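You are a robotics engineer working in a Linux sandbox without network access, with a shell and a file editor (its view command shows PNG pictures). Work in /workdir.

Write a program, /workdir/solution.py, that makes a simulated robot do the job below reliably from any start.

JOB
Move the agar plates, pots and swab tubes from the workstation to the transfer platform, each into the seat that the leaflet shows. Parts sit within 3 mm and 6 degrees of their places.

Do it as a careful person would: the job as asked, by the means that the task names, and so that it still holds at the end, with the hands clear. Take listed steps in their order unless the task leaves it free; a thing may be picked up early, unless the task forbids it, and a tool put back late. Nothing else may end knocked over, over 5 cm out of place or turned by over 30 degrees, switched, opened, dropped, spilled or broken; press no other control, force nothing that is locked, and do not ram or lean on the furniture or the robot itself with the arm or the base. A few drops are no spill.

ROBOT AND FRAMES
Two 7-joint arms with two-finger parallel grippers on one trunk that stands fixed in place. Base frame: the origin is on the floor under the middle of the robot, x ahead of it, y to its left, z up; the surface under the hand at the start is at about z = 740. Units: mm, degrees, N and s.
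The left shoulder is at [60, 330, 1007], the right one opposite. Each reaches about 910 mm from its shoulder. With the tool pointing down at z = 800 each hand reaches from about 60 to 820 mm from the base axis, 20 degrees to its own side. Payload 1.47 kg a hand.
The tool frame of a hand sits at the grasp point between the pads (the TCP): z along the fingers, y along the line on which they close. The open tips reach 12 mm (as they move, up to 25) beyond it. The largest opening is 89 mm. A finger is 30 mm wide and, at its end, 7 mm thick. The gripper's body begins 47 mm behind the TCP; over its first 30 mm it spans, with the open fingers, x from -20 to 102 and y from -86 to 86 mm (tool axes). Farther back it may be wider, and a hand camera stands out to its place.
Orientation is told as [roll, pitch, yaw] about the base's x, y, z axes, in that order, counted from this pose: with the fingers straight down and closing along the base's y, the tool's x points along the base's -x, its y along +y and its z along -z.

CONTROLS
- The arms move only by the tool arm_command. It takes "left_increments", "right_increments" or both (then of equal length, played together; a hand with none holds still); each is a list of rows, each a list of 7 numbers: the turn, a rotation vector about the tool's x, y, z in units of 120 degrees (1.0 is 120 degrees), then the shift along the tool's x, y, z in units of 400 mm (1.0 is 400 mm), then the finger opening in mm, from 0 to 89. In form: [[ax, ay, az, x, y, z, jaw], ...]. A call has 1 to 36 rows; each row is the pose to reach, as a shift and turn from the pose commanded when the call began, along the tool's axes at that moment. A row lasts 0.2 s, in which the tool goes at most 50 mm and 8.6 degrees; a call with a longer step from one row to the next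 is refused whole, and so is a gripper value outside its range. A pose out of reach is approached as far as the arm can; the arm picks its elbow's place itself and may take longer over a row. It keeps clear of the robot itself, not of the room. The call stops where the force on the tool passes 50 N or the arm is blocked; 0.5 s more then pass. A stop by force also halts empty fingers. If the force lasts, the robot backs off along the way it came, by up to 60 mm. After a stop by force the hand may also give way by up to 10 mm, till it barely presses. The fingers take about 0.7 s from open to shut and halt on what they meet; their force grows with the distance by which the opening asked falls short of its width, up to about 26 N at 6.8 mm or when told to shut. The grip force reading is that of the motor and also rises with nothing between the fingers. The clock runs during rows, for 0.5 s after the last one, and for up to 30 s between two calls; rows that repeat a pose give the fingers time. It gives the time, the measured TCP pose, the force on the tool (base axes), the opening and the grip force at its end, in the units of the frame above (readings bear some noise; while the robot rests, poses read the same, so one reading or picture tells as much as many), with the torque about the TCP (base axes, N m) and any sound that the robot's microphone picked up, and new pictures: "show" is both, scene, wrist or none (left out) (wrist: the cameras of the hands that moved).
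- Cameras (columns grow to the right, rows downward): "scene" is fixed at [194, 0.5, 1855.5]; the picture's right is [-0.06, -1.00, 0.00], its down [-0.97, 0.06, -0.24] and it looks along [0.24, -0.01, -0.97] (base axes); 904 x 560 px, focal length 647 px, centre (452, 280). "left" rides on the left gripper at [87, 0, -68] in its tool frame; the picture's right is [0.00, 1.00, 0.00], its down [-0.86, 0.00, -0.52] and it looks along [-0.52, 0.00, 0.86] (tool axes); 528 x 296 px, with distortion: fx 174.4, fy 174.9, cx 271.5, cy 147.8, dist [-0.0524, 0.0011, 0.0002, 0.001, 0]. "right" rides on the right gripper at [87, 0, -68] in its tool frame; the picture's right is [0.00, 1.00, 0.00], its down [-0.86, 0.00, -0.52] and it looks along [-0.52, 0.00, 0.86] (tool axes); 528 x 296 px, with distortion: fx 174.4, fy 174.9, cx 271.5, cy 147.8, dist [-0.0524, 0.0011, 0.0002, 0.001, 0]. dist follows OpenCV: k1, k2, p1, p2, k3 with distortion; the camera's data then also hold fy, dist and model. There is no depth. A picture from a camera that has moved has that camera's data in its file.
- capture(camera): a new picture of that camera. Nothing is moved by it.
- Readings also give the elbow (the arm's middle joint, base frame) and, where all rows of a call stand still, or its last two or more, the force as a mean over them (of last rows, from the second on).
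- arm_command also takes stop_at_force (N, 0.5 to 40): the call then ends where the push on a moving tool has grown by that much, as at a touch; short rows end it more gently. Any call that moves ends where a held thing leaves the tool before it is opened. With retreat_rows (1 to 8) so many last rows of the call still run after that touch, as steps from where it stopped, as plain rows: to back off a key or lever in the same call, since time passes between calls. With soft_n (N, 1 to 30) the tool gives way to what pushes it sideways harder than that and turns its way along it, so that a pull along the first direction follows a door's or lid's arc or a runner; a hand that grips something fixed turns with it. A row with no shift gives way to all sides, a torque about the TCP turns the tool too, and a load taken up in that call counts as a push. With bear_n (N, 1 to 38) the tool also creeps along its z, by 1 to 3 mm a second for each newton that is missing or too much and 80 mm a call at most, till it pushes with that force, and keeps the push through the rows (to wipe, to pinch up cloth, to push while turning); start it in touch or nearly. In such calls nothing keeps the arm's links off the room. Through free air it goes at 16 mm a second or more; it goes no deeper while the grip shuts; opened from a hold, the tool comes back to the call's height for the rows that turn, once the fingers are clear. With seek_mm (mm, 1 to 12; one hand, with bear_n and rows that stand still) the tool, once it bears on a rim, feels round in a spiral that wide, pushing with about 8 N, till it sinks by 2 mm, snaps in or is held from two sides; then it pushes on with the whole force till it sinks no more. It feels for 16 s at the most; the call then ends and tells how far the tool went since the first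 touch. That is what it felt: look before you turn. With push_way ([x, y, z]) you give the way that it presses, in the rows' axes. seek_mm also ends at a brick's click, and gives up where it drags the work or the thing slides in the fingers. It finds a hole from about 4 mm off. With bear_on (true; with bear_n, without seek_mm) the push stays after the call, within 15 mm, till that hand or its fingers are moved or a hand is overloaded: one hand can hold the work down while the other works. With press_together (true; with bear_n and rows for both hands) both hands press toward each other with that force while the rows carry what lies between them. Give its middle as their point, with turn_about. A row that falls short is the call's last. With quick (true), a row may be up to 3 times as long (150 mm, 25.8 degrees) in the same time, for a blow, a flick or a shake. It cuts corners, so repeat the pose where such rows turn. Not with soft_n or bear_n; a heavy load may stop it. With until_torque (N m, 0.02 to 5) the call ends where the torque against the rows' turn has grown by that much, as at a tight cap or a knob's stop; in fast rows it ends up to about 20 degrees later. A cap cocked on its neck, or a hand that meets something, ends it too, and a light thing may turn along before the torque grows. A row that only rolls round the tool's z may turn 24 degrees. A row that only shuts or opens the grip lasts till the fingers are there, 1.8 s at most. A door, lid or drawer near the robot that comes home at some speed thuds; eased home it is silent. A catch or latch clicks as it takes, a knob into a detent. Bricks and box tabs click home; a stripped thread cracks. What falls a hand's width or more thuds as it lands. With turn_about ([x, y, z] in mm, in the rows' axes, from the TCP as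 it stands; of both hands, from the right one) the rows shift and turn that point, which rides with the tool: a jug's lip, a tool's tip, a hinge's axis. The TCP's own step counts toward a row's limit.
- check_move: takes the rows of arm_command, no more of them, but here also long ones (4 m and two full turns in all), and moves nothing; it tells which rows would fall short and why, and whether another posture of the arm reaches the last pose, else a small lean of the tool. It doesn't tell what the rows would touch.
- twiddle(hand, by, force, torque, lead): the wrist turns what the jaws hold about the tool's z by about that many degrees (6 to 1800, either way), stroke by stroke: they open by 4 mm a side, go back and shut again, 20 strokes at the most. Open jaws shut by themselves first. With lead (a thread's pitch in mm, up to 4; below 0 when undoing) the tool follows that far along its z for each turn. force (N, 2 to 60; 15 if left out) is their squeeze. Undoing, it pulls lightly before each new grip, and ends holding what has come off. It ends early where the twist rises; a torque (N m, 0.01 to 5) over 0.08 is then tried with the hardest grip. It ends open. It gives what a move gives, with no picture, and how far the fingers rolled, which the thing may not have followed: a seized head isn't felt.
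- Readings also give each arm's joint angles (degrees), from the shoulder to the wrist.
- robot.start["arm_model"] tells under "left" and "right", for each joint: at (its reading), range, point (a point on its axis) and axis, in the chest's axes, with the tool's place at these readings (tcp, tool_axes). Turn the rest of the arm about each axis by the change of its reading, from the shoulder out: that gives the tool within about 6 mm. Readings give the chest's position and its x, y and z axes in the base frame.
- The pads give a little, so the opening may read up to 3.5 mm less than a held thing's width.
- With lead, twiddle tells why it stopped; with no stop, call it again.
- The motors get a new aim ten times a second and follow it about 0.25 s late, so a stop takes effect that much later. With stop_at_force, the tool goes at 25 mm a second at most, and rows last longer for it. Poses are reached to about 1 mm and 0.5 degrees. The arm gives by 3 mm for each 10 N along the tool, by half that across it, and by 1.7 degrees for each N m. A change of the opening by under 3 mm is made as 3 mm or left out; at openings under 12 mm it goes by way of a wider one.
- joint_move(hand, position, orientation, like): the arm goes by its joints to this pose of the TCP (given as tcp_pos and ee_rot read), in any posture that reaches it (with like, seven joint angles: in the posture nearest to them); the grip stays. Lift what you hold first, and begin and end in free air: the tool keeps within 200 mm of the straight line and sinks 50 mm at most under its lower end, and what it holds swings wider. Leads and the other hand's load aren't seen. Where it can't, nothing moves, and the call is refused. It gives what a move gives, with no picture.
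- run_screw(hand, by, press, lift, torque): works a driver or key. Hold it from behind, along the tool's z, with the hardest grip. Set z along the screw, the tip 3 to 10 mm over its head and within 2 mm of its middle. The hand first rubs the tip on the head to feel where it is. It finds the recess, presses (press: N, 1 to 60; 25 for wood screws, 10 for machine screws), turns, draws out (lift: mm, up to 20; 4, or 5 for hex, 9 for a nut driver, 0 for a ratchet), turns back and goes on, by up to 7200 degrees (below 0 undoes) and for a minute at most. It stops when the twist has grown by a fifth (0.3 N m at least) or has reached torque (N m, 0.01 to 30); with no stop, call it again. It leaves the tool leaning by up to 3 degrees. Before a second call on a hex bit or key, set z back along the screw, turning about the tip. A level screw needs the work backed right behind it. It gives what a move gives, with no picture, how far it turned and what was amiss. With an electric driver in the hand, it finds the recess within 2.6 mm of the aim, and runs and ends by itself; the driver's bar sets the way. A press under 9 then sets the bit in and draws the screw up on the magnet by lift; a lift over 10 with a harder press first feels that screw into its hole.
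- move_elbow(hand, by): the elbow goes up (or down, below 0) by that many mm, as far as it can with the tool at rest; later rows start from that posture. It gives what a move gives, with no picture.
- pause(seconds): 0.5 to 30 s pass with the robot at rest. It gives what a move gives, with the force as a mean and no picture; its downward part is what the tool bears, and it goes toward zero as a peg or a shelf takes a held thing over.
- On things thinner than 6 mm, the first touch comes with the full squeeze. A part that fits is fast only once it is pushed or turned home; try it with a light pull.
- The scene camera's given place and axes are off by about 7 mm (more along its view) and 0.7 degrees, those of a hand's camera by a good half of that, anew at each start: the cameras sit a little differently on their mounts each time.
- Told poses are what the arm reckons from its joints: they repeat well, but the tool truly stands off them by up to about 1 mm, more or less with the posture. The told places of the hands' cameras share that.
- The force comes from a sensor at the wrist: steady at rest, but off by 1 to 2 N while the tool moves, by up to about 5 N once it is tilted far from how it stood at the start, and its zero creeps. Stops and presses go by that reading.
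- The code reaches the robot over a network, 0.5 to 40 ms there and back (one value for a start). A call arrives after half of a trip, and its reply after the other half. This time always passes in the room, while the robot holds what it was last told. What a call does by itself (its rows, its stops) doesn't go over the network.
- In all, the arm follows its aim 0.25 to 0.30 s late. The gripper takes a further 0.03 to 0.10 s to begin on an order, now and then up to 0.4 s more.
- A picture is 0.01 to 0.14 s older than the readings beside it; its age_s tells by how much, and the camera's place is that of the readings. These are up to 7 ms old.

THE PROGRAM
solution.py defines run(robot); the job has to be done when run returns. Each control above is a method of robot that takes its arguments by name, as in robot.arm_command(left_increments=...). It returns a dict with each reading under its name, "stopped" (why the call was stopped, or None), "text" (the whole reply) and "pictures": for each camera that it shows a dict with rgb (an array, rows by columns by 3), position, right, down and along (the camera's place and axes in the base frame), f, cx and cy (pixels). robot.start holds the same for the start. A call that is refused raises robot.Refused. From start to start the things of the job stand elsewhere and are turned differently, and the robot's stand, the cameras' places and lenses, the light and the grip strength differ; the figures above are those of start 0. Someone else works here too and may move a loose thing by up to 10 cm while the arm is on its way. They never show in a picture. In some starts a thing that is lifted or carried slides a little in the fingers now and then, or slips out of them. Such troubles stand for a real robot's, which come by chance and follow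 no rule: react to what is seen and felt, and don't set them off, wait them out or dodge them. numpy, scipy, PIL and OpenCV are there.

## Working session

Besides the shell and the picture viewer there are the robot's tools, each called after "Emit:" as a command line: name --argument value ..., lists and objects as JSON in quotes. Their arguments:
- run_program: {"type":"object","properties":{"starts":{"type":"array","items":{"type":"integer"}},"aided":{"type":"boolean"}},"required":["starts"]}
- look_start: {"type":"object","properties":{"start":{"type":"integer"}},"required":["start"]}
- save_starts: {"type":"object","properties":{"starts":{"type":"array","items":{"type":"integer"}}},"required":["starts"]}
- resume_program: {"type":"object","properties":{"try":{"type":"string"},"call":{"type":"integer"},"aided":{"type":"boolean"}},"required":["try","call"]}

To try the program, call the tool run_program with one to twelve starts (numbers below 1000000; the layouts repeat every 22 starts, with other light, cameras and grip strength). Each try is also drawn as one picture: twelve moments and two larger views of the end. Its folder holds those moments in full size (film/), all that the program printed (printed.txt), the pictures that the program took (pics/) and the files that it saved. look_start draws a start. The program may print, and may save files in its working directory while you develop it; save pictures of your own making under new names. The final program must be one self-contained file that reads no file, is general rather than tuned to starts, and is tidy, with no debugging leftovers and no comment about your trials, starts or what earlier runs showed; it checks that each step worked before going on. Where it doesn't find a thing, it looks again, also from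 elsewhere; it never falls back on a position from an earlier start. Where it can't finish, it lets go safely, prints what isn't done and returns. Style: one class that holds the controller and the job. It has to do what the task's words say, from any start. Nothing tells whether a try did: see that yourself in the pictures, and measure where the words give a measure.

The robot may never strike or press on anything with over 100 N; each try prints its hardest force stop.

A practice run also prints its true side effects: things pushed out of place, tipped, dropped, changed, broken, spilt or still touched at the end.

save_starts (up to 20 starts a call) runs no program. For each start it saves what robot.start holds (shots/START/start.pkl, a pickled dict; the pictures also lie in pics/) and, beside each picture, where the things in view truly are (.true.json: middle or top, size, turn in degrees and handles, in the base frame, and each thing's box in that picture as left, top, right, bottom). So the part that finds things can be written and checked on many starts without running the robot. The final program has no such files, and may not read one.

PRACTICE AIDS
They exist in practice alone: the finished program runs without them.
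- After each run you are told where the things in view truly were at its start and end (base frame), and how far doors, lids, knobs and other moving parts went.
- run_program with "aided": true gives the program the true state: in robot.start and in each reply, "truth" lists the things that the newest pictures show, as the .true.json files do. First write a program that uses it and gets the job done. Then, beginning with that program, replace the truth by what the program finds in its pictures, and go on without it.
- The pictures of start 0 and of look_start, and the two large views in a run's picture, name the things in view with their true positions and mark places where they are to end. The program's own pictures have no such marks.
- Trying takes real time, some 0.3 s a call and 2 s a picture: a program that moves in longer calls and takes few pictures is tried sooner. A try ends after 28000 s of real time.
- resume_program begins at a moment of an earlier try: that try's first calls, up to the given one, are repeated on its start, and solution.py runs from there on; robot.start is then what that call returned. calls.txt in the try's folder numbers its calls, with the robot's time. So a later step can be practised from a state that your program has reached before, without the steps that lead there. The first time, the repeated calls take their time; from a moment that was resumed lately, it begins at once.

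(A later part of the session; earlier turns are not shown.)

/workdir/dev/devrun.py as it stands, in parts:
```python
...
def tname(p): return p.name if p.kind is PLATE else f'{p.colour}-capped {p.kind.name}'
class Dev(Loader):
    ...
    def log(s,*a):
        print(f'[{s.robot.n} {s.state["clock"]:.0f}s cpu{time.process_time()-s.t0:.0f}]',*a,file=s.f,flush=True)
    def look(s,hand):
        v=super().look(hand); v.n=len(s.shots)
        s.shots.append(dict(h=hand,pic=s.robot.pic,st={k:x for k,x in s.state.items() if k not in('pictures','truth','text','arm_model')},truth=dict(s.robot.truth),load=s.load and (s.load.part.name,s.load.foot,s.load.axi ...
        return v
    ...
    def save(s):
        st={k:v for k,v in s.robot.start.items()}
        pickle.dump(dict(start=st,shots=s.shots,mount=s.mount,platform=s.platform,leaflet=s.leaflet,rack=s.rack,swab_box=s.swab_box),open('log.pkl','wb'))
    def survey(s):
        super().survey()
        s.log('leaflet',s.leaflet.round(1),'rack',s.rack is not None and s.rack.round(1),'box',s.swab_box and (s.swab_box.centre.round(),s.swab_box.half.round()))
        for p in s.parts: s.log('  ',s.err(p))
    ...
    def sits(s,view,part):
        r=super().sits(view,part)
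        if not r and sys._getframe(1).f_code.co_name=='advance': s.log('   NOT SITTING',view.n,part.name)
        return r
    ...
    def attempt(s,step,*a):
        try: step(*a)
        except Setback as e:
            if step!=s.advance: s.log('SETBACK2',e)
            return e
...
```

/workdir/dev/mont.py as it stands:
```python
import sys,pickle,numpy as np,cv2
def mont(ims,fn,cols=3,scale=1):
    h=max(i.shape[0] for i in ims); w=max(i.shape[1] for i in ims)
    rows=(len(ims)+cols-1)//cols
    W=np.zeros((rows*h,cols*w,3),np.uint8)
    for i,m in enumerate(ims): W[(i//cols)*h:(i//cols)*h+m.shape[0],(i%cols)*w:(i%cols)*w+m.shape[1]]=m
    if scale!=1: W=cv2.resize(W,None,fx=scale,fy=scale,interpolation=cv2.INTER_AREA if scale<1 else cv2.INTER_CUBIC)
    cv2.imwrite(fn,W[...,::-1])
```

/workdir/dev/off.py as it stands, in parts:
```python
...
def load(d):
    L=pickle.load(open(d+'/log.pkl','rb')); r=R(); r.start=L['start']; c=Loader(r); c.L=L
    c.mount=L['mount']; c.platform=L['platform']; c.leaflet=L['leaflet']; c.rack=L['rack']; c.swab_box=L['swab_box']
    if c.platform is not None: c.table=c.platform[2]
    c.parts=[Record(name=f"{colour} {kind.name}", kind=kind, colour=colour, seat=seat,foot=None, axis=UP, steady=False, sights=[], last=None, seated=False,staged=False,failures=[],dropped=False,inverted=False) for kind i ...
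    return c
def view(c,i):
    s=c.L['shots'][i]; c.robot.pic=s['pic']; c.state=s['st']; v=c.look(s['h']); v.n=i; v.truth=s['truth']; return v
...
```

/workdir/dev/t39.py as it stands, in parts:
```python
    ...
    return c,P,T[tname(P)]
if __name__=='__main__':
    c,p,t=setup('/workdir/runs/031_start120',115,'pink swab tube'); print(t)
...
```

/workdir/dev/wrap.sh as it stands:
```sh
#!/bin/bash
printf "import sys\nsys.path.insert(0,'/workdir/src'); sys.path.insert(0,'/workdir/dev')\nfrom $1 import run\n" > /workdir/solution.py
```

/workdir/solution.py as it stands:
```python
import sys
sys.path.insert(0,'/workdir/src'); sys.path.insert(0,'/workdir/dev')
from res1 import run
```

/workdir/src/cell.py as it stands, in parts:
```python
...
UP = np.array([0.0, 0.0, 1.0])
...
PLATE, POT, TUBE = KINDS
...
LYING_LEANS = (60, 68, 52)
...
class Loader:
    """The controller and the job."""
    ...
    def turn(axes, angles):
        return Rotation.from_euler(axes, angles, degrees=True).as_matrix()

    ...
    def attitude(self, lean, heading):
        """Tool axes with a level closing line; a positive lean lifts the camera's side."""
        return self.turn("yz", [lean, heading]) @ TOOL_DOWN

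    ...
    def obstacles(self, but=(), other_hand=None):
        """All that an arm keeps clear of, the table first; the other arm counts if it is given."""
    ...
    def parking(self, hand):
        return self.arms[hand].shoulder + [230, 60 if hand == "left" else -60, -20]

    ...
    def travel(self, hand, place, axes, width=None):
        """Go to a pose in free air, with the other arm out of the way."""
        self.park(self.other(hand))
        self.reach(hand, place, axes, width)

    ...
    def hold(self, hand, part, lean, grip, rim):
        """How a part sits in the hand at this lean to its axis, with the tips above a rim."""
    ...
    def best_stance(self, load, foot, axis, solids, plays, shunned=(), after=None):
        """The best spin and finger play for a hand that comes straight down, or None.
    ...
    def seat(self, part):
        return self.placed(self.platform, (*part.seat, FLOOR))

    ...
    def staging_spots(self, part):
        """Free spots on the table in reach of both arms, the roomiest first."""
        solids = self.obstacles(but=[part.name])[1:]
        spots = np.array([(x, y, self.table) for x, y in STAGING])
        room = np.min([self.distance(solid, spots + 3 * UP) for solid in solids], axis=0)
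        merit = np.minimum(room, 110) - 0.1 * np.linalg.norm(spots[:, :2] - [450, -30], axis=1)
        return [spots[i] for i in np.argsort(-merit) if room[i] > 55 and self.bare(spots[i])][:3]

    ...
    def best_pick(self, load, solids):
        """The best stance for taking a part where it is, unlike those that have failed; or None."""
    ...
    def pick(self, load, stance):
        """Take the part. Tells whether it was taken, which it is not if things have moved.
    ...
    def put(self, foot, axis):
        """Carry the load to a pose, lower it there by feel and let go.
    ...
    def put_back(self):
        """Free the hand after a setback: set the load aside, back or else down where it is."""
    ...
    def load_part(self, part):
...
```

View /workdir/v/a.png

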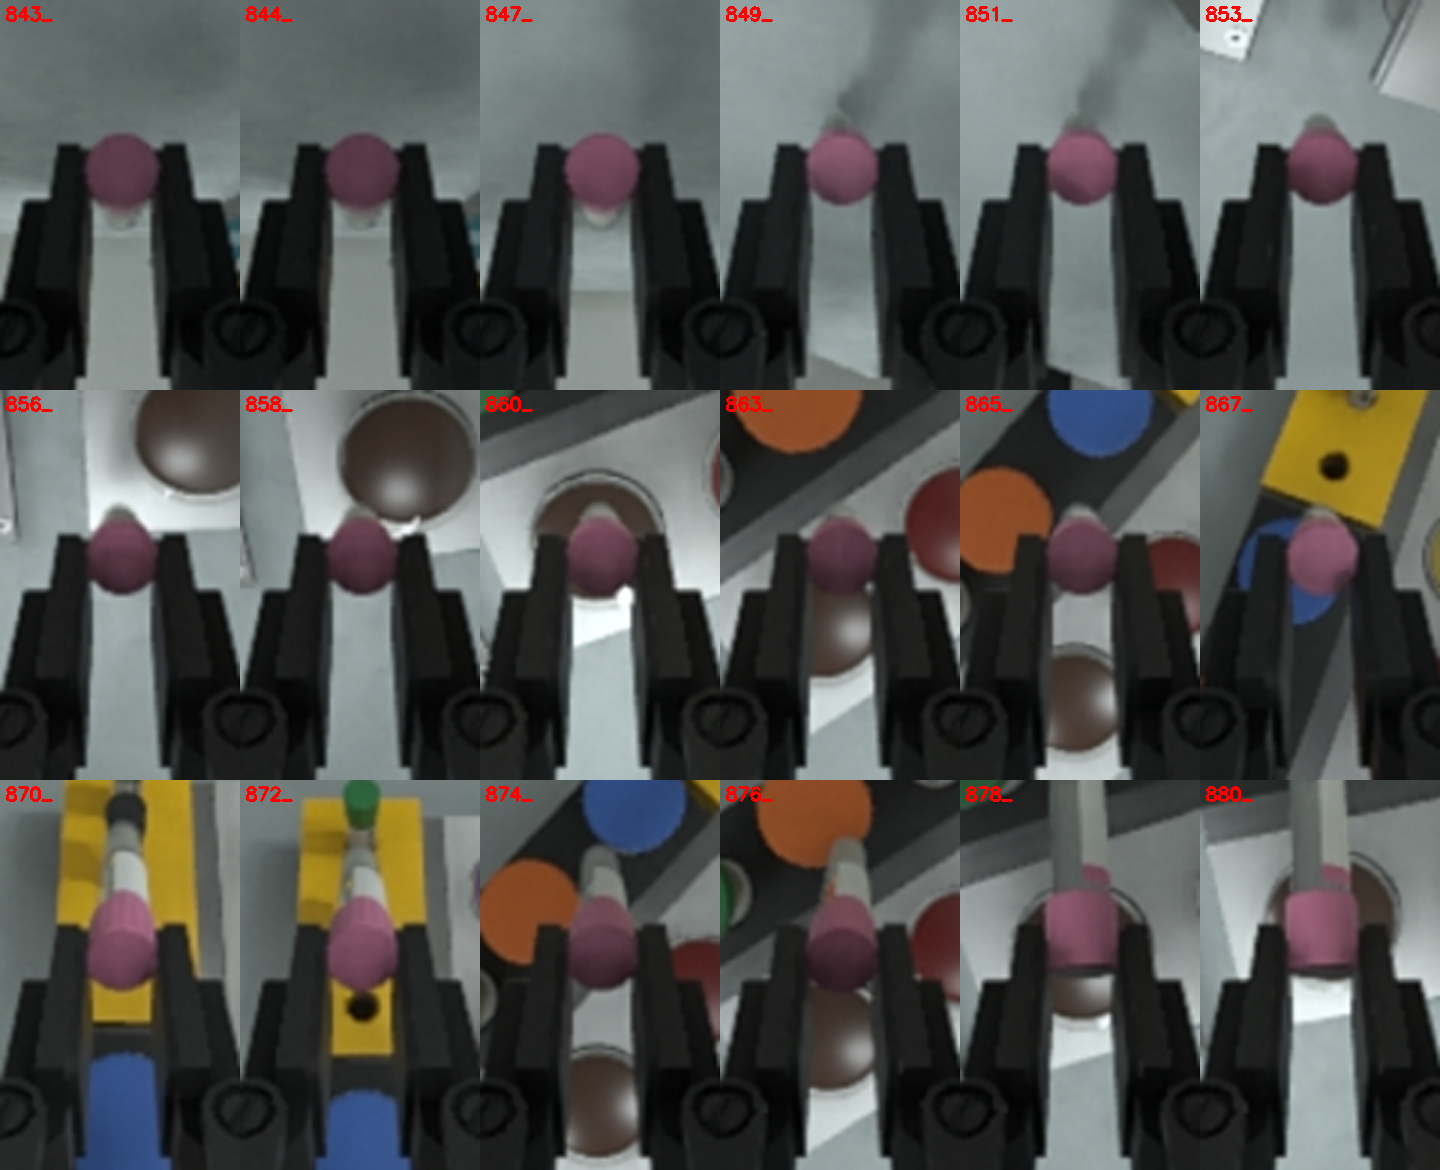

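```bash
cd /workdir; sed -n '/def camera(self/,/def look_at/p' src/cell.py
```

```text
    def camera(self, view, mount=None):
        """The camera's true place and axes: those that were told, corrected for its mount."""
        if mount is None:
            return view.camera
        return (view.place + view.axes @ mount[:3],
                view.axes @ Rotation.from_rotvec(mount[3:], degrees=True).as_matrix())

    def project(self, view, points, mount=None):
        """Pixels of points; those well outside the field of view land outside the picture."""
        place, axes = self.camera(view, mount)
        local = (points - place) @ axes
        depth = np.maximum(local[..., 2], 1e-3)
        x, y = local[..., 0] / depth, local[..., 1] / depth
        shrink = np.minimum(1, 2.4 / np.maximum(np.hypot(x, y), 1e-9))
        x, y = x * shrink, y * shrink
        k1, k2, p1, p2, k3 = view.dist
        r2 = x * x + y * y
        gain = 1 + r2 * (k1 + r2 * (k2 + r2 * k3))
        bent = np.stack([x * gain + 2 * p1 * x * y + p2 * (r2 + 2 * x * x),
                         y * gain + 2 * p2 * x * y + p1 * (r2 + 2 * y * y)], -1)
        return bent * view.lens[[0, 1], [0, 1]] + view.lens[:2, 2]

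    def rays(self, view, pixels):
        flat = cv2.undistortPoints(np.array(pixels, float).reshape(-1, 1, 2), view.lens, view.dist)
        return self.unit(np.insert(flat[:, 0], 2, 1, axis=1) @ view.camera[1].T)

    def at_height(self, view, pixels, height):
        place, rays = view.camera[0], self.rays(view, pixels)
        return place + rays * (height - place[2]) / np.minimum(rays[:, 2:], -0.02)

    @staticmethod
    def sample(image, pixels):
        flat = pixels.reshape(-1, pixels.shape[-2], 2).astype(np.float32)
        values = cv2.remap(image, flat, None, cv2.INTER_LINEAR, borderMode=cv2.BORDER_REPLICATE)
        return values.reshape(pixels.shape[:-1] + image.shape[2:])

    def shown(self, view, pixels):
        """Which pixels lie in the picture and clear of the hand."""
        return self.sample(view.free, pixels) > 0.99

    def as_view(self, picture, hand=None):
        axes = np.column_stack([picture["right"], picture["down"], picture["along"]])
        lens = np.array([[picture["f"], 0, picture["cx"]],
                         [0, picture.get("fy", picture["f"]), picture["cy"]], [0, 0, 1]])
        place, axes = np.array(picture["position"], float), Rotation.from_matrix(axes).as_matrix()
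        return Record(hand=hand, place=place, axes=axes, camera=(place, axes), lens=lens,
                      dist=np.array(picture.get("dist", np.zeros(5)), float))

    def table_white(self, picture):
        """The camera's reading for a neutral grey as bright as the table in front of the robot."""
        grid = np.array(list(product(range(300, 480, 12), range(-300, 450, 12), [740])), float)
        x, y = self.project(self.as_view(picture), grid).round().astype(int).T
        height, width = picture["rgb"].shape[:2]
        inside = (x >= 0) & (x < width) & (y >= 0) & (y < 0.55 * height)
        return np.median(picture["rgb"][y[inside], x[inside]], axis=0) / TABLE_TINT

    def look(self, hand):
        picture = self.robot.capture(camera=hand)["pictures"][hand]
        view = self.as_view(picture, hand)
        view.image = cv2.GaussianBlur((picture["rgb"] / self.white[hand]).astype(np.float32),
                                      (0, 0), 0.6)
        view.tool, view.width = self.pose(hand), self.state[hand + "_width"]
        self.prepare(view)
        return view

    def prepare(self, view):
        """Apply the camera's mount to a view and mask the hand in it."""
        hidden = np.zeros(view.image.shape[:2], np.uint8)
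        place, axes = view.camera = self.camera(view, self.mount[view.hand])
        for piece in self.hand_pieces(view.width)[:7]:
            points = piece @ view.tool[1].T + view.tool[0]
            pixels = self.project(view, points[(points - place) @ axes[:, 2] > 12])
            cv2.fillConvexPoly(hidden, cv2.convexHull(pixels.round().astype(np.int32)), 1)
        hidden[[0, -1]] = hidden[:, [0, -1]] = 1
        size = 5 if self.mount[view.hand].any() else 15
        view.free = 1 - cv2.dilate(hidden, np.ones((size, size))).astype(np.float32)
        view.blobs, view.tints = {}, {}

    @staticmethod
    def chroma(rgb):
        """Hue and strength of colours as complex numbers."""
        rgb = np.asarray(rgb)
        red, green, blue = rgb[..., 0], rgb[..., 1], rgb[..., 2]
        return red - (green + blue) / 2 + 0.866j * (green - blue)

    def saturation(self, rgb):
        return np.abs(self.chroma(rgb)) / (rgb.max(-1) + 0.04)

    def lightness(self, rgb):
        """How far colours are from black; a strong hue counts as light."""
        return rgb.max(-1) + np.maximum(np.abs(self.chroma(rgb)) - 0.05, 0)

    def tint(self, view, colour):
        """How strongly each pixel shows a colour; other hues count as none of it."""
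        if colour not in view.tints:
            usual, _, most = COLOURS[colour]
            if colour == "black":
                strength = 0.3 * np.maximum(0.65 - self.lightness(view.image), 0)
            else:
                turned = self.chroma(view.image) / self.chroma(usual) * abs(self.chroma(usual))
                stray = np.degrees(np.arctan2(np.abs(turned.imag) - 0.01, turned.real))
                match = np.clip(2 - 2 * stray / LEEWAY[colour], 0, 1)
                strength = np.maximum(turned.real, 0) * match * (self.saturation(view.image) < most)
            view.tints[colour] = strength.astype(np.float32)
        return view.tints[colour]

    def blobs(self, view, colour, faint=False):
        """The patches of one colour, each with how far it extends in every direction."""
        if (colour, faint) in view.blobs:
            return view.blobs[colour, faint]
        rgb, least, most = COLOURS[colour]
        least *= 0.4 if faint else 1
        value, saturation = self.lightness(view.image), self.saturation(view.image)
        free = view.free.copy()
        if colour == "black":
            dim = np.minimum(value, 0.7)
            around = (cv2.medianBlur((dim * 360).astype(np.uint8), 41) / 360 if faint else
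                      cv2.morphologyEx(dim, cv2.MORPH_CLOSE, np.ones((41, 41))))
            score, floor = (around - value) / (around + 0.04) * free, 0.1 if faint else 0.25
        else:
            score, floor = self.tint(view, colour), max(0.025, 0.35 * least)
            alike = np.abs(np.angle(self.chroma(view.image) / self.chroma(rgb))) < 0.5
            rival = (alike & (saturation > most)).astype(np.uint8)
            free[cv2.dilate(cv2.erode(rival, np.ones((2, 2))), np.ones((7, 7))) > 0] = 0
        score = cv2.GaussianBlur(score.astype(np.float32), (0, 0), 0.5)
        crest = np.maximum(0.5 * cv2.dilate(score, np.ones((5, 5))), floor)
        fine = cv2.resize(score - crest, None, fx=ZOOM, fy=ZOOM, interpolation=cv2.INTER_LINEAR)
        mask = (fine > 0) & (cv2.resize(free, None, fx=ZOOM, fy=ZOOM) > 0.5)
        mask = cv2.morphologyEx(mask.astype(np.uint8), cv2.MORPH_OPEN, np.ones((3, 3)))
        inner = cv2.erode(free, np.ones((3, 3)))
        found = []
        for contour in cv2.findContours(mask, cv2.RETR_EXTERNAL, cv2.CHAIN_APPROX_NONE)[0]:
            area = cv2.contourArea(contour) / ZOOM ** 2
            if area < 10:
                continue
            outline = (contour[:, 0] + 0.5) / ZOOM - 0.5
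            along = outline @ RING[:, :2].T
            tips = outline[along.argmax(0)]
            middle = (outline.min(0) + outline.max(0)) / 2
            core = middle + (tips - middle) * np.array([0.25, 0.5, 0.75])[:, None, None]
            if (not least <= np.percentile(self.sample(saturation, core), 70) <= most
                    or colour == "black" and np.median(self.sample(value, core)) > 0.47):
                continue
            valid = self.sample(inner, tips) > 0.99
            if valid.mean() > 0.3:
                found.append(Record(view=view, outline=outline, middle=middle, area=area,
                                    extent=along.max(0) + 0.25 / ZOOM, valid=valid,
                                    whole=valid.mean()))
        view.blobs[colour, faint] = found
        return found

    def extent(self, view, points, mount=None):
        return (self.project(view, points, mount) @ RING[:, :2].T).max(0)

    @staticmethod
    def compare(blob, expected):
        """How far a blob is shifted from expected extents, and how far off them it is besides."""
        design = np.column_stack([RING[:, :2], np.ones(len(RING))])[blob.valid]
        gaps = (blob.extent - expected)[blob.valid]
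        shift = np.linalg.solve(design.T @ design + np.diag([0.01, 0.01, 2]), design.T @ gaps)[:2]
        return shift, np.abs(gaps - design[:, :2] @ shift).mean()

    def hidden(self, view, points, solids):
        """Which points lie behind one of the solids."""
        sight = view.camera[0] - points
        steps = np.arange(6, min(400, np.linalg.norm(sight, axis=1).min()), 5)
        probes = (points[:, None] + self.unit(sight)[:, None] * steps[:, None]).reshape(-1, 3)
        blocked = np.zeros(len(probes), bool)
        for solid in solids:
            low = probes[:, 2] < solid.top + 1
            blocked[low] |= self.distance(solid, probes[low]) < 1.5
        return blocked.reshape(len(points), -1).any(1)

    def look_at(self, hand, target, distance, lean, heading):
```

```bash
cd /workdir; sed -n '/def middle(mark)/,/def spot_rack/p' src/cell.py; sed -n '/def edges(self/,/def align/p' src/cell.py
```

```text
    def middle(mark):
        """How far the middle of a coloured cylinder is from the part's foot."""
        return (mark[1] + mark[2]) / 2

    @staticmethod
    def marks(part):
        """The coloured cylinders by which a part is recognised."""
        return [(part.colour, part.kind.mark)] + ([part.kind.filling] if part.kind.filling else [])

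    def patches(self, view, part, colour):
        """The blobs that may be the part; one that fell may show a pale side or lie on the mat."""
        faint = part.dropped and (part.kind is PLATE or colour == "black")
        return [blob for blob in self.blobs(view, colour, faint) if blob.whole > 0.5]

    @staticmethod
    def scale(view, points):
        """Pixels to the mm at points."""
        place, axes = view.camera
        return view.lens[0, 0] / np.maximum((points - place) @ axes[:, 2], 1)

    def support(self, points):
        """The height of what lies under points."""
        heights = np.full(np.shape(points)[:-1], self.table)
        fixtures = [(self.rack, MAT)] if self.rack is not None else []
        fixtures += [(self.platform, spans) for spans in (DECK, PLATE_ROW, POT_BLOCK, TUBE_BLOCK)]
        for place, spans in fixtures:
            local, (low, high) = self.within(place, points), np.transpose(spans)
            over = ((local > low - 20 * UP) & (local < high + 999 * UP)).all(-1)
            heights[over] = place[2] + high[2]
        for kind in KINDS:
            gaps = np.linalg.norm(local[..., None, :2] - np.array(kind.seats), axis=-1).min(-1)
            heights[(gaps < kind.bore) & (heights > self.table + FLOOR)] = self.table + FLOOR
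        return heights

    def pale(self, view, part, foot):
        """Whether a plate that has been dropped looks as its underside does."""
        if part.kind is not PLATE or not part.dropped:
            return False
        disc = np.vstack([foot + 12 * UP + RING * radius for radius in (6, 12, 18)])
        colours = self.sample(view.image, self.project(view, disc))
        return np.percentile(self.saturation(colours), 90) < PALE[part.colour]

    def trace(self, view, colour, mark, foot, axis, reach, solids):
        """Edges near the outline of a coloured cylinder, and the share of it that is in view."""
        points = self.cylinder(foot, axis, mark[0], mark[1:])
        hull = cv2.convexHull(self.project(view, points).astype(np.float32), returnPoints=False)
        rim, tangents = self.polygon(points[hull.ravel()], mark[0] / 4)
        pixels, normals = self.across(view, rim, tangents)
        glare = self.sample(view.image, pixels - 2 * normals).min(1) > 1.4
        shown = self.shown(view, pixels + 3 * normals) & ~glare & ~self.hidden(view, rim, solids)
        reach = np.clip(reach * self.scale(view, foot + axis * mark[1]), 1.5, 25)
        good, found, normals = self.edges(view, pixels, normals, reach, colour)
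        return Record(view=view, points=rim[good & shown], found=found[shown[good]], reach=reach,
                      normals=normals[shown[good]], count=len(rim), shown=shown.mean())

    def fit(self, part, views, foot, axis, spread, reach):
        """The pose within reach of this one whose outlines agree best with the views.

        The spread tells how far the mark may shift along x, y and z, swing sideways and tip. For
        each mark and view the result also tells which shares of the outline are shown and agree.
        The filling of a lying part adds to the evidence of each view, and to the trust in all.
        """
        hinge = self.unit(np.cross(UP, axis) + [0, 1e-6, 0])
        hinges, middle = np.array([np.cross(axis, hinge), hinge]), self.middle(part.kind.mark)
        centre, marks = foot + axis * middle, self.marks(part)[:2 if spread[3] else 1]
        solids = self.scenery([part.name])

        def moved(x, points, undo=False):
            turn = Rotation.from_rotvec(x[3:] @ hinges, degrees=True).as_matrix()
            return (points - centre - x[:3]) @ turn + centre if undo else (
                (points - centre) @ turn.T + centre + x[:3])

        def gaps(x, trace):
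            pixels = self.project(trace.view, moved(x, trace.points))
            return ((pixels - trace.found) * trace.normals).sum(1) / max(1, trace.reach / 3)

        x, pose = np.zeros(5), (foot, axis)
        for span in (reach, reach / 2, 1):
            traces = [self.trace(view, *mark, *pose, span, solids)
                      for mark, view in product(marks, views)]
            for trace in traces:
                trace.points = moved(x, trace.points, undo=True)
            x = self.solve(lambda trial: np.concatenate([gaps(trial, trace) for trace in traces]),
                           x, np.zeros(5), spread, 0.8, 1.2, 3)
            pose = moved(x, foot), self.unit(moved(x, centre) - moved(x, foot))
        shares = [(trace.shown, np.exp(-gaps(x, trace) ** 2 / 2).sum() / trace.count)
                  for trace in traces]
        shown, agreed = np.transpose(shares).reshape(2, len(marks), -1)
        quality = agreed.sum(1) / np.maximum(shown.sum(1), 0.6)
        weights = np.array([1, 0.4 * (pose[1][2] < 0.7)])[:len(marks)]
        return Record(foot=pose[0], axis=pose[1], views=views, shown=shown, agreed=agreed,
                      quality=quality, evidence=weights @ agreed, trust=weights @ quality)

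    def spots(self, part, views, colour, mark):
        """Free places where the sight lines to patches of a mark's colour and size meet."""
        blobs = [blob for view in views for blob in self.patches(view, part, colour)]
        if len(blobs) < 2:
            return []
        radius = max(mark[0], (mark[2] - mark[1]) / 3.5)
        eyes = np.array([blob.view.camera[0] for blob in blobs])
        rays = np.vstack([self.rays(blob.view, blob.middle) for blob in blobs])
        a, b = np.nonzero(np.triu(rays @ rays.T < 0.98))
        normal = np.cross(rays[a], rays[b])
        along = (np.cross(eyes[b] - eyes[a], rays[b]) * normal).sum(1) / (normal ** 2).sum(1)
        skew = ((eyes[b] - eyes[a]) * self.unit(normal)).sum(1)
        points = eyes[a] + rays[a] * along[:, None] + self.unit(normal) * skew[:, None] / 2
        low, high = np.transpose([*BENCH, (self.table, self.table + 150)])
        points = points[(np.abs(skew) < radius) & ((points > low) & (points < high)).all(1)]
        ground = self.support(points[:, None] + 25 * RING[::4]).max(1)
        points = points[points[:, 2] < ground + part.kind.height + 12]
        for solid in self.scenery([other.name for other in self.parts if not other.seated]):
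            points = points[self.distance(solid, points) > 1]
        hits = np.zeros((len(views), len(points)))
        for blob, eye, ray in zip(blobs, eyes, rays):
            size = radius * self.scale(blob.view, points)
            miss = np.linalg.norm(np.cross(points - eye, ray), axis=1) / (0.5 * radius + 2)
            hit = (1 - miss ** 2) * (blob.area > 0.6 * size ** 2) * (blob.area < 11 * size ** 2)
            row = hits[[view is blob.view for view in views].index(True)]
            row[:] = np.maximum(row, hit)
        usual = np.array([self.middle(mark), part.kind.radius])
        rise = points[:, 2] - self.support(points)
        votes = 0.4 * (np.abs(rise[:, None] - usual).min(1) < 7)
        for view, row in zip(views, hits if len(points) else ()):
            weight = np.minimum(radius * self.scale(view, points) / 8, 1) ** 2
            votes += weight * (row - 0.3 * self.shown(view, self.project(view, points)))
        spots = []
        for i in np.argsort(-votes):
            if (hits[:, i] > 0).sum() > 1 and all(np.linalg.norm(points[i] - spot) > 2 * radius
                                                  for spot in spots):
                spots.append(points[i])
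        return spots[:8]

    def directions(self, part, views, centre, middle):
        """The likeliest axes of a part, given the point on it that is so far from its foot."""
        kind = part.kind
        axes = SPHERE[SPHERE[:, 2] > -0.01] if kind is PLATE else SPHERE
        feet = centre - axes * middle
        side = self.unit(np.cross(UP, axes))
        rings = RING[::4, :2] @ np.stack([side, np.cross(axes, side)], axis=1)
        lowest = feet[:, 2] - kind.bore * np.hypot(*axes.T[:2])
        scores = np.where(lowest > self.table - 9, 0, -np.inf)
        for view, (colour, (radius, low, high)) in product(views, self.marks(part)):
            for height in np.linspace(low, high, 7)[1::2]:
                pixels = self.project(view, (feet + axes * height)[:, None] + 0.75 * radius * rings)
                seen = self.sample(self.tint(view, colour), pixels) * self.shown(view, pixels)
                scores += np.minimum(seen, 0.1).mean(1)
        best = []
        while len(best) < 3 and scores.max() > 0:
            best.append(axes[scores.argmax()])
            scores[axes @ best[-1] > 0.85] = -np.inf
        return best

    def nearest_views(self, part, views, centre):
        solids = self.scenery([part.name])
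        points = centre + 0.6 * part.kind.mark[0] * RING[::8]
        views = [view for view in views if self.shown(view, self.project(view, points)).all()
                 and not self.hidden(view, points, solids).any()]
        return sorted(views, key=lambda view: np.linalg.norm(view.place - centre))[:5]

    def find(self, part, views):
        """The pose of the part that several of the views agree on, or None.

        A tube that has been dropped is also looked for by its filling.
        """
        marks = self.marks(part)[:2 if part.kind is TUBE and part.dropped else 1]
        return next(filter(None, (self.find_by(part, views, *mark) for mark in marks)), None)

    def find_by(self, part, views, colour, mark):
        kind, middle, best = part.kind, self.middle(mark), None
        solids, deck = self.obstacles([part.name]), self.block(self.platform, DECK)
        for centre in self.spots(part, views, colour, mark):
            near = self.nearest_views(part, views, centre)
            for axis in [UP] + self.directions(part, near, centre, middle) if len(near) > 1 else ():
                found = self.fit(part, near, centre - axis * middle, axis, (9, 9, 9, 12, 12),
                                 0.25 * kind.radius + 3)
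                ends = self.cylinder(found.foot, found.axis, kind.bore, (0, kind.height))
                resting = (min(self.distance(solid, ends).min() for solid in solids) < 11
                           and ends[:, 2].min() > self.table - 15)
                upright = found.axis[2] > 0.96
                found.merit = (found.agreed - 0.35 * found.shown).sum() + 0.5 * upright
                core = found.foot + np.outer(np.arange(8, kind.height, 2), found.axis)
                seen = (found.trust > 0.6 and (found.evidence > 0.45).sum() > 1
                        and (upright or found.quality[-1] > 0.3))
                if (seen and resting and self.distance(deck, core).min() > 0
                        and (best is None or found.merit > best.merit)):
                    best = found
            if best and best.quality.min() > 0.5 and best.agreed[0].sum() > 3.5:
                break
        return best

    def adopt(self, part, found):
        """Take a finding as the part's pose; one that nearly rests on a level is put exactly so."""
        kind, foot, axis, views = part.kind, found.foot, found.axis, found.views
        centre = foot + axis * self.middle(kind.mark)
        if axis[2] > 0.7:
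            level = float(self.support(centre))
            inner, rim, outer = (self.support(centre + RING * reach)
                                 for reach in (5, kind.bore - 1.5, kind.sprawl))
            even = inner.min() == level == rim.max() or kind is TUBE
            doubt = 20 if kind is TUBE else 10 if outer.max() == level else 5
            flat = np.r_[centre[:2], level], UP, (9, 9, 0, 0, 0)
            foot[2] = max(foot[2], min(level, outer.min()))
        else:
            way = self.unit(self.unit(axis * [1, 1, 0]) + np.tan(np.radians(kind.slope)) * UP)
            levels = self.support(np.linspace(foot, centre + axis * 7, 6))
            even, doubt = np.ptp(levels) == 0 and kind is not PLATE, 10
            flat = (np.r_[centre[:2], levels[0] + kind.radius] - way * self.middle(kind.mark), way,
                    (9, 9, 0, 9, 0))
        part.steady = False
        if even:
            rest = self.fit(part, views, *flat, 3)
            near = self.angle(rest.axis, axis) < doubt and abs(rest.foot[2] - foot[2]) < 4
            if rest.agreed.sum() > (0.75 if near else 0.97) * found.agreed[:len(rest.agreed)].sum():
                foot, axis, part.steady = rest.foot, rest.axis, True
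        part.foot, part.axis, part.last, part.sights = foot, axis, foot, views
        part.inverted = axis[2] > 0.7 and all(self.pale(view, part, foot) for view in views)

    def lose(self, part, place):
        part.foot, part.axis, part.last, part.seated, part.sights = None, UP, place, False, []

    def confirm(self, view, part, foot, axis):
        """The part's exact pose if its outline is seen within a few mm of this one, else None."""
        found = self.fit(part, [view], foot, axis, (4, 4, 0, 6 * (axis[2] < 0.7), 0), 5)
        return found if found.trust > 0.62 else None

    def in_seat(self, view, part):
        found = self.confirm(view, part, self.seat(part), UP)
        limit = 2.8 if part.kind is PLATE else 4
        return found is not None and np.linalg.norm(found.foot - self.seat(part)) < limit

    def sits(self, view, part):
        """Whether the view shows the part in its seat; if so, it counts as seated."""
        if not self.in_seat(view, part) or self.pale(view, part, self.seat(part)):
            return False
        part.foot, part.axis, part.steady, part.seated = self.seat(part), UP, True, True
        return True

    def shifted(self, view, part):
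        """The pose of a standing part that has been pushed aside, if the view shows it clearly."""
        kind, middle, options = part.kind, self.middle(part.kind.mark), []
        for blob in self.patches(view, part, part.colour):
            centre = self.at_height(view, blob.middle, self.table + 3 + middle)[0]
            level = float(self.support(centre))
            foot = self.at_height(view, blob.middle, level + middle)[0] - middle * UP
            if (np.linalg.norm(foot - part.foot) < 170 and level < self.table + FLOOR
                    and 1 < blob.area / (kind.mark[0] * self.scale(view, centre)) ** 2 < 11):
                options.append(self.fit(part, [view], foot, UP, (9, 9, 1.5, 4, 4), 8))
        options = [found for found in options if found.quality[0] > 0.72]
        return max(options, key=lambda found: found.agreed.sum(), default=None)

    def follow(self, view, part):
        """Measure a part anew where it was, or else nearby. Tells whether its pose is still known.

        A view in which a lying part is all but hidden changes nothing.
        """
        found = self.confirm(view, part, part.foot, part.axis) if part.steady else None
        if found:
            part.foot, part.axis, part.last = found.foot, found.axis, found.foot
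            part.inverted &= self.pale(view, part, found.foot)
            return True
        found = self.fit(part, [view] + part.sights[:4], part.foot, part.axis, (4, 4, 2, 6, 6), 4)
        if found.shown[0, 0] < 0.35 and part.axis[2] < 0.7:
            return True
        if found.evidence[0] < 0.5 * max(found.shown[0, 0], 0.5):
            found = self.shifted(view, part) if part.axis[2] > 0.7 else None
        if found:
            self.adopt(part, found)
        return bool(found)

    def follow_others(self, view, target):
        """Notice standing parts near the camera that have been moved. Tells whether any was."""
        moved = False
        for part in self.parts:
            if (part is target or part.foot is None or part.seated or part.axis[2] < 0.7
                    or part.kind is TUBE or np.linalg.norm(part.foot - view.place) > 350):
                continue
            there = self.fit(part, [view], part.foot, part.axis, (4, 4, 0, 0, 0), 5)
            if there.shown[0, 0] > 0.6 and there.quality[0] < 0.4:
                found = self.shifted(view, part)
                if found:
                    self.adopt(part, found)
                    moved = True
        return moved

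    def spot_rack(self, views):
    def edges(self, view, pixels, normals, reach, colour=None):
        """The strongest edges within reach of pixels along their normals, and which have one.

        With a colour, only edges count at which that colour ends.
        """
        steps = np.arange(-reach - 2, reach + 2.01, 0.25)
        probes = pixels[:, None] + normals[:, None] * steps[:, None]
        profile, steps = self.sample(view.image, probes), steps[8:-8]
        fall = profile[:, 4:-12] - profile[:, 12:-4]
        slope, least = np.linalg.norm(fall, axis=2), 0.08
        if colour:
            tint = self.sample(self.tint(view, colour), probes)
            fade = (tint[:, :-16] - tint[:, 16:]) / (tint[:, :-16] + 0.02)
            contrast = 0.07 * slope / (profile[:, 8:-8].mean(2) + 0.05)
            slope = (np.clip(6 * fade - 0.5, 0, 1) * contrast if colour == "black" else
                     np.clip(3 * fade - 0.5, 0, 1) * np.abs(self.chroma(fall)))
            least = 0.016
        best = (slope * np.exp(-0.5 * (steps / reach) ** 2)).argmax(1)
        found = pixels + normals * steps[best, None]
        good = ((best > 0) & (best < len(steps) - 1) & (slope.max(1) > least)
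                & self.shown(view, pixels) & self.shown(view, found))
        return good, found[good], normals[good]

    def across(self, view, points, tangents, mount=None):
        """The pixels of points on curves, and the normals of the curves there."""
        pixels = self.project(view, points, mount)
        along = self.unit(self.project(view, points + tangents, mount) - pixels)
        return pixels, along[:, ::-1] * [1, -1]

    def align(self, views, outline, start, prior, spread, reaches):
```

```bash
cd /workdir/dev; cat > exp7.py <<'E'
from devrun import *
class X(Dev):
    rng=np.random.default_rng()
    def straighten(s,hand): Loader.straighten(s,hand)
    def rel(s,tag): pass
    def sample_(s,p,lean):
        base=s.hold('right',Record(kind=TUBE,axis=np.array([1.,0,0])),s.rng.choice(LYING_LEANS),TUBE.grips[0],6); l=base; l.part=p
        contact=l.foot+l.height*l.axis; l.frame=s.attitude(lean,0); l.axis=s.turn('y',-lean)@-UP; l.foot=contact-l.height*l.axis
        so=s.obstacles([p.name],s.parking('left')); st=s.best_pick(l,so)
        if not st: s.log('no pick',lean); return
        if not s.pick(l,st): return
        spots=s.staging_spots(p)
        for k in range(2):
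            off=s.rng.choice([0,0,15,25]) if lean<50 else 0
            fake=Record(**vars(l)); fake.frame=s.attitude(lean+off,0); fake.axis=s.turn('y',-lean-off)@-UP; fake.foot=l.foot+l.height*(l.axis-fake.axis)
            h=s.rng.choice([45,70]); q=s.best_stance(fake,spots[k]+h*UP,UP,so,(8,),after=st.roll)
            if q:
                s.travel('right',q.place,q.axes); s.look('right'); s.shots[-1]['lean']=lean; s.shots[-1]['h_']=h; s.log('SAMPLE',p.colour,round(lean),off,h)
        s.put(s.seat(p),UP); s.sits(s.look('right'),p)
    def go(s):
        s.survey()
        for p in s.parts[7:]:
            s.load_part(p)
            for _ in range(4):
                if p.seated: s.attempt(s.sample_,p,s.rng.uniform(22,52 if p.colour=='pink' else 68))
                if s.load: s.put_back()
                s.load_part(p)
def run(robot):
    d=X(robot)
    try: d.go()
    except Exception: d.log(traceback.format_exc()[-500:])
    d.save()
E
./wrap.sh exp7
```

```text
(no output)
```

Emit:
run_program --starts '[121,122,123,124,125,126]' --aided true

```text
start 121: the program ran to its end; ended at 796 s after 589 calls; force stops 0; side effects: none; picture: runs/033_start121/film.png
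truly, at the start (base frame, mm): brown agar plate middle [527.0, 31.0, 754.0], turned -45.0 degrees; red agar plate middle [676.0, 54.0, 754.0], turned 15.0 degrees; yellow agar plate middle [504.0, 129.0, 751.0], turned 12.0 degrees; purple agar plate middle [671.0, 287.0, 748.0], turned -10.0 degrees; green-capped pot middle [484.0, -175.0, 775.0], turned -135.0 degrees; orange-capped pot middle [763.0, 249.0, 775.0], turned -93.0 degrees; blue-capped pot middle [523.0, 275.0, 775.0], turned 53.0 degrees; pink-capped swab tube middle [779.0, -45.0, 788.0], turned -90.0 degrees; black-capped swab tube middle [779.0, 45.0, 788.0], turned -90.0 degrees; green-capped swab tube middle [779.0, 0.0, 788.0], turned -90.0 degrees
truly, at the end (base frame, mm): brown agar plate middle [527.0, 31.0, 754.0], turned -45.0 degrees; red agar plate middle [676.0, 54.0, 754.0], turned 15.0 degrees; yellow agar plate middle [504.0, 129.0, 751.0], turned 12.0 degrees; purple agar plate middle [671.0, 287.0, 748.0], turned -10.0 degrees; green-capped pot middle [484.0, -175.0, 775.0], turned -135.0 degrees; orange-capped pot middle [763.0, 249.0, 775.0], turned -93.0 degrees; blue-capped pot middle [523.0, 275.0, 775.0], turned 53.0 degrees; pink-capped swab tube middle [694.0, -339.0, 834.0], turned -121.0 degrees; black-capped swab tube middle [694.0, -379.0, 834.0], turned -120.0 degrees; green-capped swab tube middle [695.0, -419.0, 834.0], turned 141.0 degrees; leaflet middle [932.0, -293.0, 873.0], turned -89.0 degrees; pen pot middle [959.0, -640.0, 789.0], turned -70.0 degrees

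start 122: the program ran to its end; ended at 1134 s after 815 calls; force stops 0; side effects: none; picture: runs/033_start122/film.png
truly, at the start (base frame, mm): brown agar plate middle [342.0, -72.0, 748.0], turned -39.0 degrees; red agar plate middle [585.0, 20.0, 754.0], turned -6.0 degrees; yellow agar plate middle [596.0, 253.0, 752.0], turned -88.0 degrees; purple agar plate middle [461.0, 114.0, 752.0], turned 99.0 degrees; green-capped pot middle [900.0, 128.0, 775.0], turned -65.0 degrees; orange-capped pot middle [671.0, 81.0, 781.0], turned 164.0 degrees; blue-capped pot middle [745.0, 259.0, 775.0], turned -169.0 degrees; pink-capped swab tube middle [729.0, 5.0, 788.0], turned -90.0 degrees; black-capped swab tube middle [729.0, 95.0, 788.0], turned -90.0 degrees; green-capped swab tube middle [729.0, 50.0, 788.0], turned -90.0 degrees
truly, at the end (base frame, mm): brown agar plate middle [295.0, -145.0, 748.0], turned -32.0 degrees; red agar plate middle [585.0, 20.0, 754.0], turned -6.0 degrees; purple agar plate middle [461.0, 114.0, 752.0], turned 99.0 degrees; blue-capped pot middle [745.0, 259.0, 775.0], turned -169.0 degrees; pink-capped swab tube middle [644.0, -289.0, 834.0], turned 172.0 degrees; black-capped swab tube middle [644.0, -330.0, 834.0], turned 46.0 degrees; green-capped swab tube middle [644.0, -369.0, 834.0], turned -47.0 degrees; leaflet middle [871.0, -277.0, 873.0], turned -90.0 degrees; pen pot middle [909.0, -590.0, 789.0], turned -70.0 degrees

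start 123: the program ran to its end; ended at 1061 s after 754 calls; force stops 0; side effects: none; picture: runs/033_start123/film.png
truly, at the start (base frame, mm): brown agar plate middle [331.0, 244.0, 748.0], turned 46.0 degrees; red agar plate middle [602.0, 107.0, 754.0], turned -99.0 degrees; yellow agar plate middle [382.0, -29.0, 748.0], turned -169.0 degrees; purple agar plate middle [881.0, 173.0, 748.0], turned 39.0 degrees; green-capped pot middle [593.0, 373.0, 775.0], turned 10.0 degrees; orange-capped pot middle [833.0, 66.0, 775.0], turned -171.0 degrees; blue-capped pot middle [581.0, 257.0, 781.0], turned 36.0 degrees; pink-capped swab tube middle [729.0, 55.0, 788.0], turned -90.0 degrees; black-capped swab tube middle [729.0, 145.0, 788.0], turned -90.0 degrees; green-capped swab tube middle [729.0, 100.0, 788.0], turned -90.0 degrees
truly, at the end (base frame, mm): brown agar plate middle [331.0, 244.0, 748.0], turned 46.0 degrees; yellow agar plate middle [348.0, -107.0, 748.0], turned -169.0 degrees; green-capped pot middle [593.0, 373.0, 775.0], turned 10.0 degrees; pink-capped swab tube middle [643.0, -240.0, 834.0], turned -142.0 degrees; black-capped swab tube middle [645.0, -280.0, 834.0], turned 32.0 degrees; green-capped swab tube middle [644.0, -319.0, 834.0], turned -106.0 degrees; leaflet middle [860.0, -217.0, 873.0], turned -87.0 degrees; pen pot middle [909.0, -540.0, 789.0], turned -70.0 degrees

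start 124: the program ran to its end; ended at 803 s after 571 calls; force stops 0; side effects: none; picture: runs/033_start124/film.png
truly, at the start (base frame, mm): brown agar plate middle [550.0, 141.0, 754.0], turned 11.0 degrees; red agar plate middle [736.0, 49.0, 751.0], turned 161.0 degrees; yellow agar plate middle [757.0, 303.0, 754.0], turned -89.0 degrees; purple agar plate middle [393.0, 253.0, 748.0], turned 128.0 degrees; green-capped pot middle [625.0, 232.0, 781.0], turned -137.0 degrees; orange-capped pot middle [828.0, 191.0, 775.0], turned 31.0 degrees; blue-capped pot middle [517.0, 386.0, 775.0], turned 118.0 degrees; pink-capped swab tube middle [729.0, 105.0, 788.0], turned -90.0 degrees; black-capped swab tube middle [729.0, 195.0, 788.0], turned -90.0 degrees; green-capped swab tube middle [729.0, 150.0, 788.0], turned -90.0 degrees
truly, at the end (base frame, mm): brown agar plate middle [550.0, 141.0, 754.0], turned 11.0 degrees; red agar plate middle [736.0, 49.0, 751.0], turned 161.0 degrees; yellow agar plate middle [757.0, 303.0, 754.0], turned -89.0 degrees; purple agar plate middle [393.0, 253.0, 748.0], turned 128.0 degrees; green-capped pot middle [625.0, 232.0, 781.0], turned -137.0 degrees; orange-capped pot middle [828.0, 191.0, 775.0], turned 31.0 degrees; blue-capped pot middle [517.0, 386.0, 775.0], turned 118.0 degrees; pink-capped swab tube middle [643.0, -190.0, 834.0], turned -120.0 degrees; black-capped swab tube middle [644.0, -229.0, 834.0], turned -153.0 degrees; green-capped swab tube middle [643.0, -270.0, 834.0], turned -43.0 degrees; leaflet middle [883.0, -110.0, 873.0], turned -90.0 degrees; pen pot middle [909.0, -490.0, 789.0], turned -70.0 degrees

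start 125: the program ran to its end; ended at 734 s after 545 calls; force stops 0; side effects: none; picture: runs/033_start125/film.png
truly, at the start (base frame, mm): brown agar plate middle [494.0, -16.0, 754.0], turned -109.0 degrees; red agar plate middle [612.0, 94.0, 754.0], turned -81.0 degrees; yellow agar plate middle [341.0, -52.0, 748.0], turned -77.0 degrees; purple agar plate middle [335.0, 59.0, 748.0], turned 5.0 degrees; green-capped pot middle [880.0, 140.0, 775.0], turned 40.0 degrees; orange-capped pot middle [721.0, -146.0, 775.0], turned 80.0 degrees; blue-capped pot middle [691.0, 230.0, 781.0], turned 155.0 degrees; pink-capped swab tube middle [729.0, 5.0, 788.0], turned -90.0 degrees; black-capped swab tube middle [729.0, 95.0, 788.0], turned -90.0 degrees; green-capped swab tube middle [729.0, 50.0, 788.0], turned -90.0 degrees
truly, at the end (base frame, mm): brown agar plate middle [494.0, -16.0, 754.0], turned -109.0 degrees; red agar plate middle [612.0, 94.0, 754.0], turned -81.0 degrees; yellow agar plate middle [341.0, -52.0, 748.0], turned -77.0 degrees; purple agar plate middle [335.0, 59.0, 748.0], turned 5.0 degrees; green-capped pot middle [880.0, 140.0, 775.0], turned 40.0 degrees; orange-capped pot middle [721.0, -146.0, 775.0], turned 80.0 degrees; blue-capped pot middle [691.0, 230.0, 781.0], turned 155.0 degrees; pink-capped swab tube middle [645.0, -289.0, 834.0], turned 40.0 degrees; black-capped swab tube middle [644.0, -329.0, 834.0], turned -140.0 degrees; green-capped swab tube middle [644.0, -370.0, 834.0], turned -120.0 degrees; leaflet middle [881.0, -192.0, 873.0], turned -90.0 degrees; pen pot middle [909.0, -590.0, 789.0], turned -70.0 degrees

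start 126: the program ran to its end; ended at 779 s after 558 calls; force stops 0; side effects: none; picture: runs/033_start126/film.png
truly, at the start (base frame, mm): brown agar plate middle [546.0, 100.0, 754.0], turned 102.0 degrees; red agar plate middle [537.0, 220.0, 754.0], turned -87.0 degrees; yellow agar plate middle [326.0, 89.0, 748.0], turned -16.0 degrees; purple agar plate middle [638.0, 207.0, 754.0], turned 71.0 degrees; green-capped pot middle [644.0, 97.0, 781.0], turned 76.0 degrees; orange-capped pot middle [699.0, -24.0, 775.0], turned -168.0 degrees; blue-capped pot middle [646.0, 353.0, 775.0], turned 73.0 degrees; pink-capped swab tube middle [729.0, 55.0, 788.0], turned -90.0 degrees; black-capped swab tube middle [729.0, 145.0, 788.0], turned -90.0 degrees; green-capped swab tube middle [729.0, 100.0, 788.0], turned -90.0 degrees; leaflet middle [865.0, -196.0, 873.0], turned -94.0 degrees
truly, at the end (base frame, mm): brown agar plate middle [546.0, 100.0, 754.0], turned 102.0 degrees; red agar plate middle [537.0, 220.0, 754.0], turned -87.0 degrees; yellow agar plate middle [326.0, 89.0, 748.0], turned -16.0 degrees; purple agar plate middle [638.0, 207.0, 754.0], turned 71.0 degrees; green-capped pot middle [644.0, 97.0, 781.0], turned 76.0 degrees; orange-capped pot middle [699.0, -24.0, 775.0], turned -168.0 degrees; blue-capped pot middle [646.0, 353.0, 775.0], turned 73.0 degrees; pink-capped swab tube middle [644.0, -239.0, 834.0], turned -50.0 degrees; black-capped swab tube middle [644.0, -280.0, 834.0], turned -41.0 degrees; green-capped swab tube middle [644.0, -320.0, 834.0], turned -50.0 degrees; leaflet middle [865.0, -196.0, 873.0], turned -94.0 degrees; pen pot middle [909.0, -540.0, 789.0], turned -70.0 degrees
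```

```bash
cd /workdir/dev; grep -c SAMPLE ../runs/033_*/dev.txt; grep -hE "SETBACK|SLIP|Error" ../runs/033_*/dev.txt | cut -c1-150 | head; cat > t40.py <<'E'
from off import *
import glob
from mont import mont
def samples():
    for d in sorted(glob.glob('/workdir/runs/033_*')):
        c=load(d)
        for i,s in enumerate(c.L['shots']):
            if 'lean' in s:
                v=view(c,i); name,foot,axis=s['load']; p=next(q for q in c.parts if q.name==name)
                P,R=v.tool; ctr=(np.array(s['truth'][tname(p)]['centre'])-P)@R
                yield c,v,s,p,foot,axis,ctr,d[-3:]
if __name__=='__main__':
    ims=[]
    for c,v,s,p,foot,axis,ctr,d in samples():
        i=cv2.resize(s['pic']['rgb'][125:225,247:297],None,fx=2.6,fy=2.6,interpolation=cv2.INTER_CUBIC); cv2.putText(i,'%.0f %s'%(s['lean'],d),(2,12),0,.45,(255,0,0),1); ims.append((s['lean'],i))
    ims.sort(key=lambda a:a[0]); print(len(ims))
    mont([i for _,i in ims[::2]],'/workdir/v/a.png',13)
E
python t40.py
```

```text
../runs/033_start121/dev.txt:24
../runs/033_start122/dev.txt:21
../runs/033_start123/dev.txt:24
../runs/033_start124/dev.txt:24
../runs/033_start125/dev.txt:24
../runs/033_start126/dev.txt:24
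[192 273s cpu35] SLIP green swab tube from [ 648. -392.  872.] at [ 354. -233.  890.] t 7.7 stopped in row 4
[192 273s cpu35] SETBACK2 the green swab tube slipped out of the fingers
[503 698s cpu59] SLIP black swab tube from [ 624. -329.  883.] at [ 460. -207.  906.] t 24.7 stopped in row 3
[503 698s cpu59] SETBACK2 the black swab tube slipped out of the fingers
[676 956s cpu87] SLIP pink swab tube from [ 639. -268.  880.] at [364.  36. 850.] t 10.9 stopped in row 9
[676 956s cpu87] SETBACK2 the pink swab tube slipped out of the fingers
[390 570s cpu51] SETBACK no way to take the black swab tube was found
[491 717s cpu64] SETBACK the fingers met something beside the black swab tube
[498 726s cpu65] SETBACK the fingers met something beside the black swab tube
[505 736s cpu66] SETBACK the fingers met something beside the black swab tube
141
```

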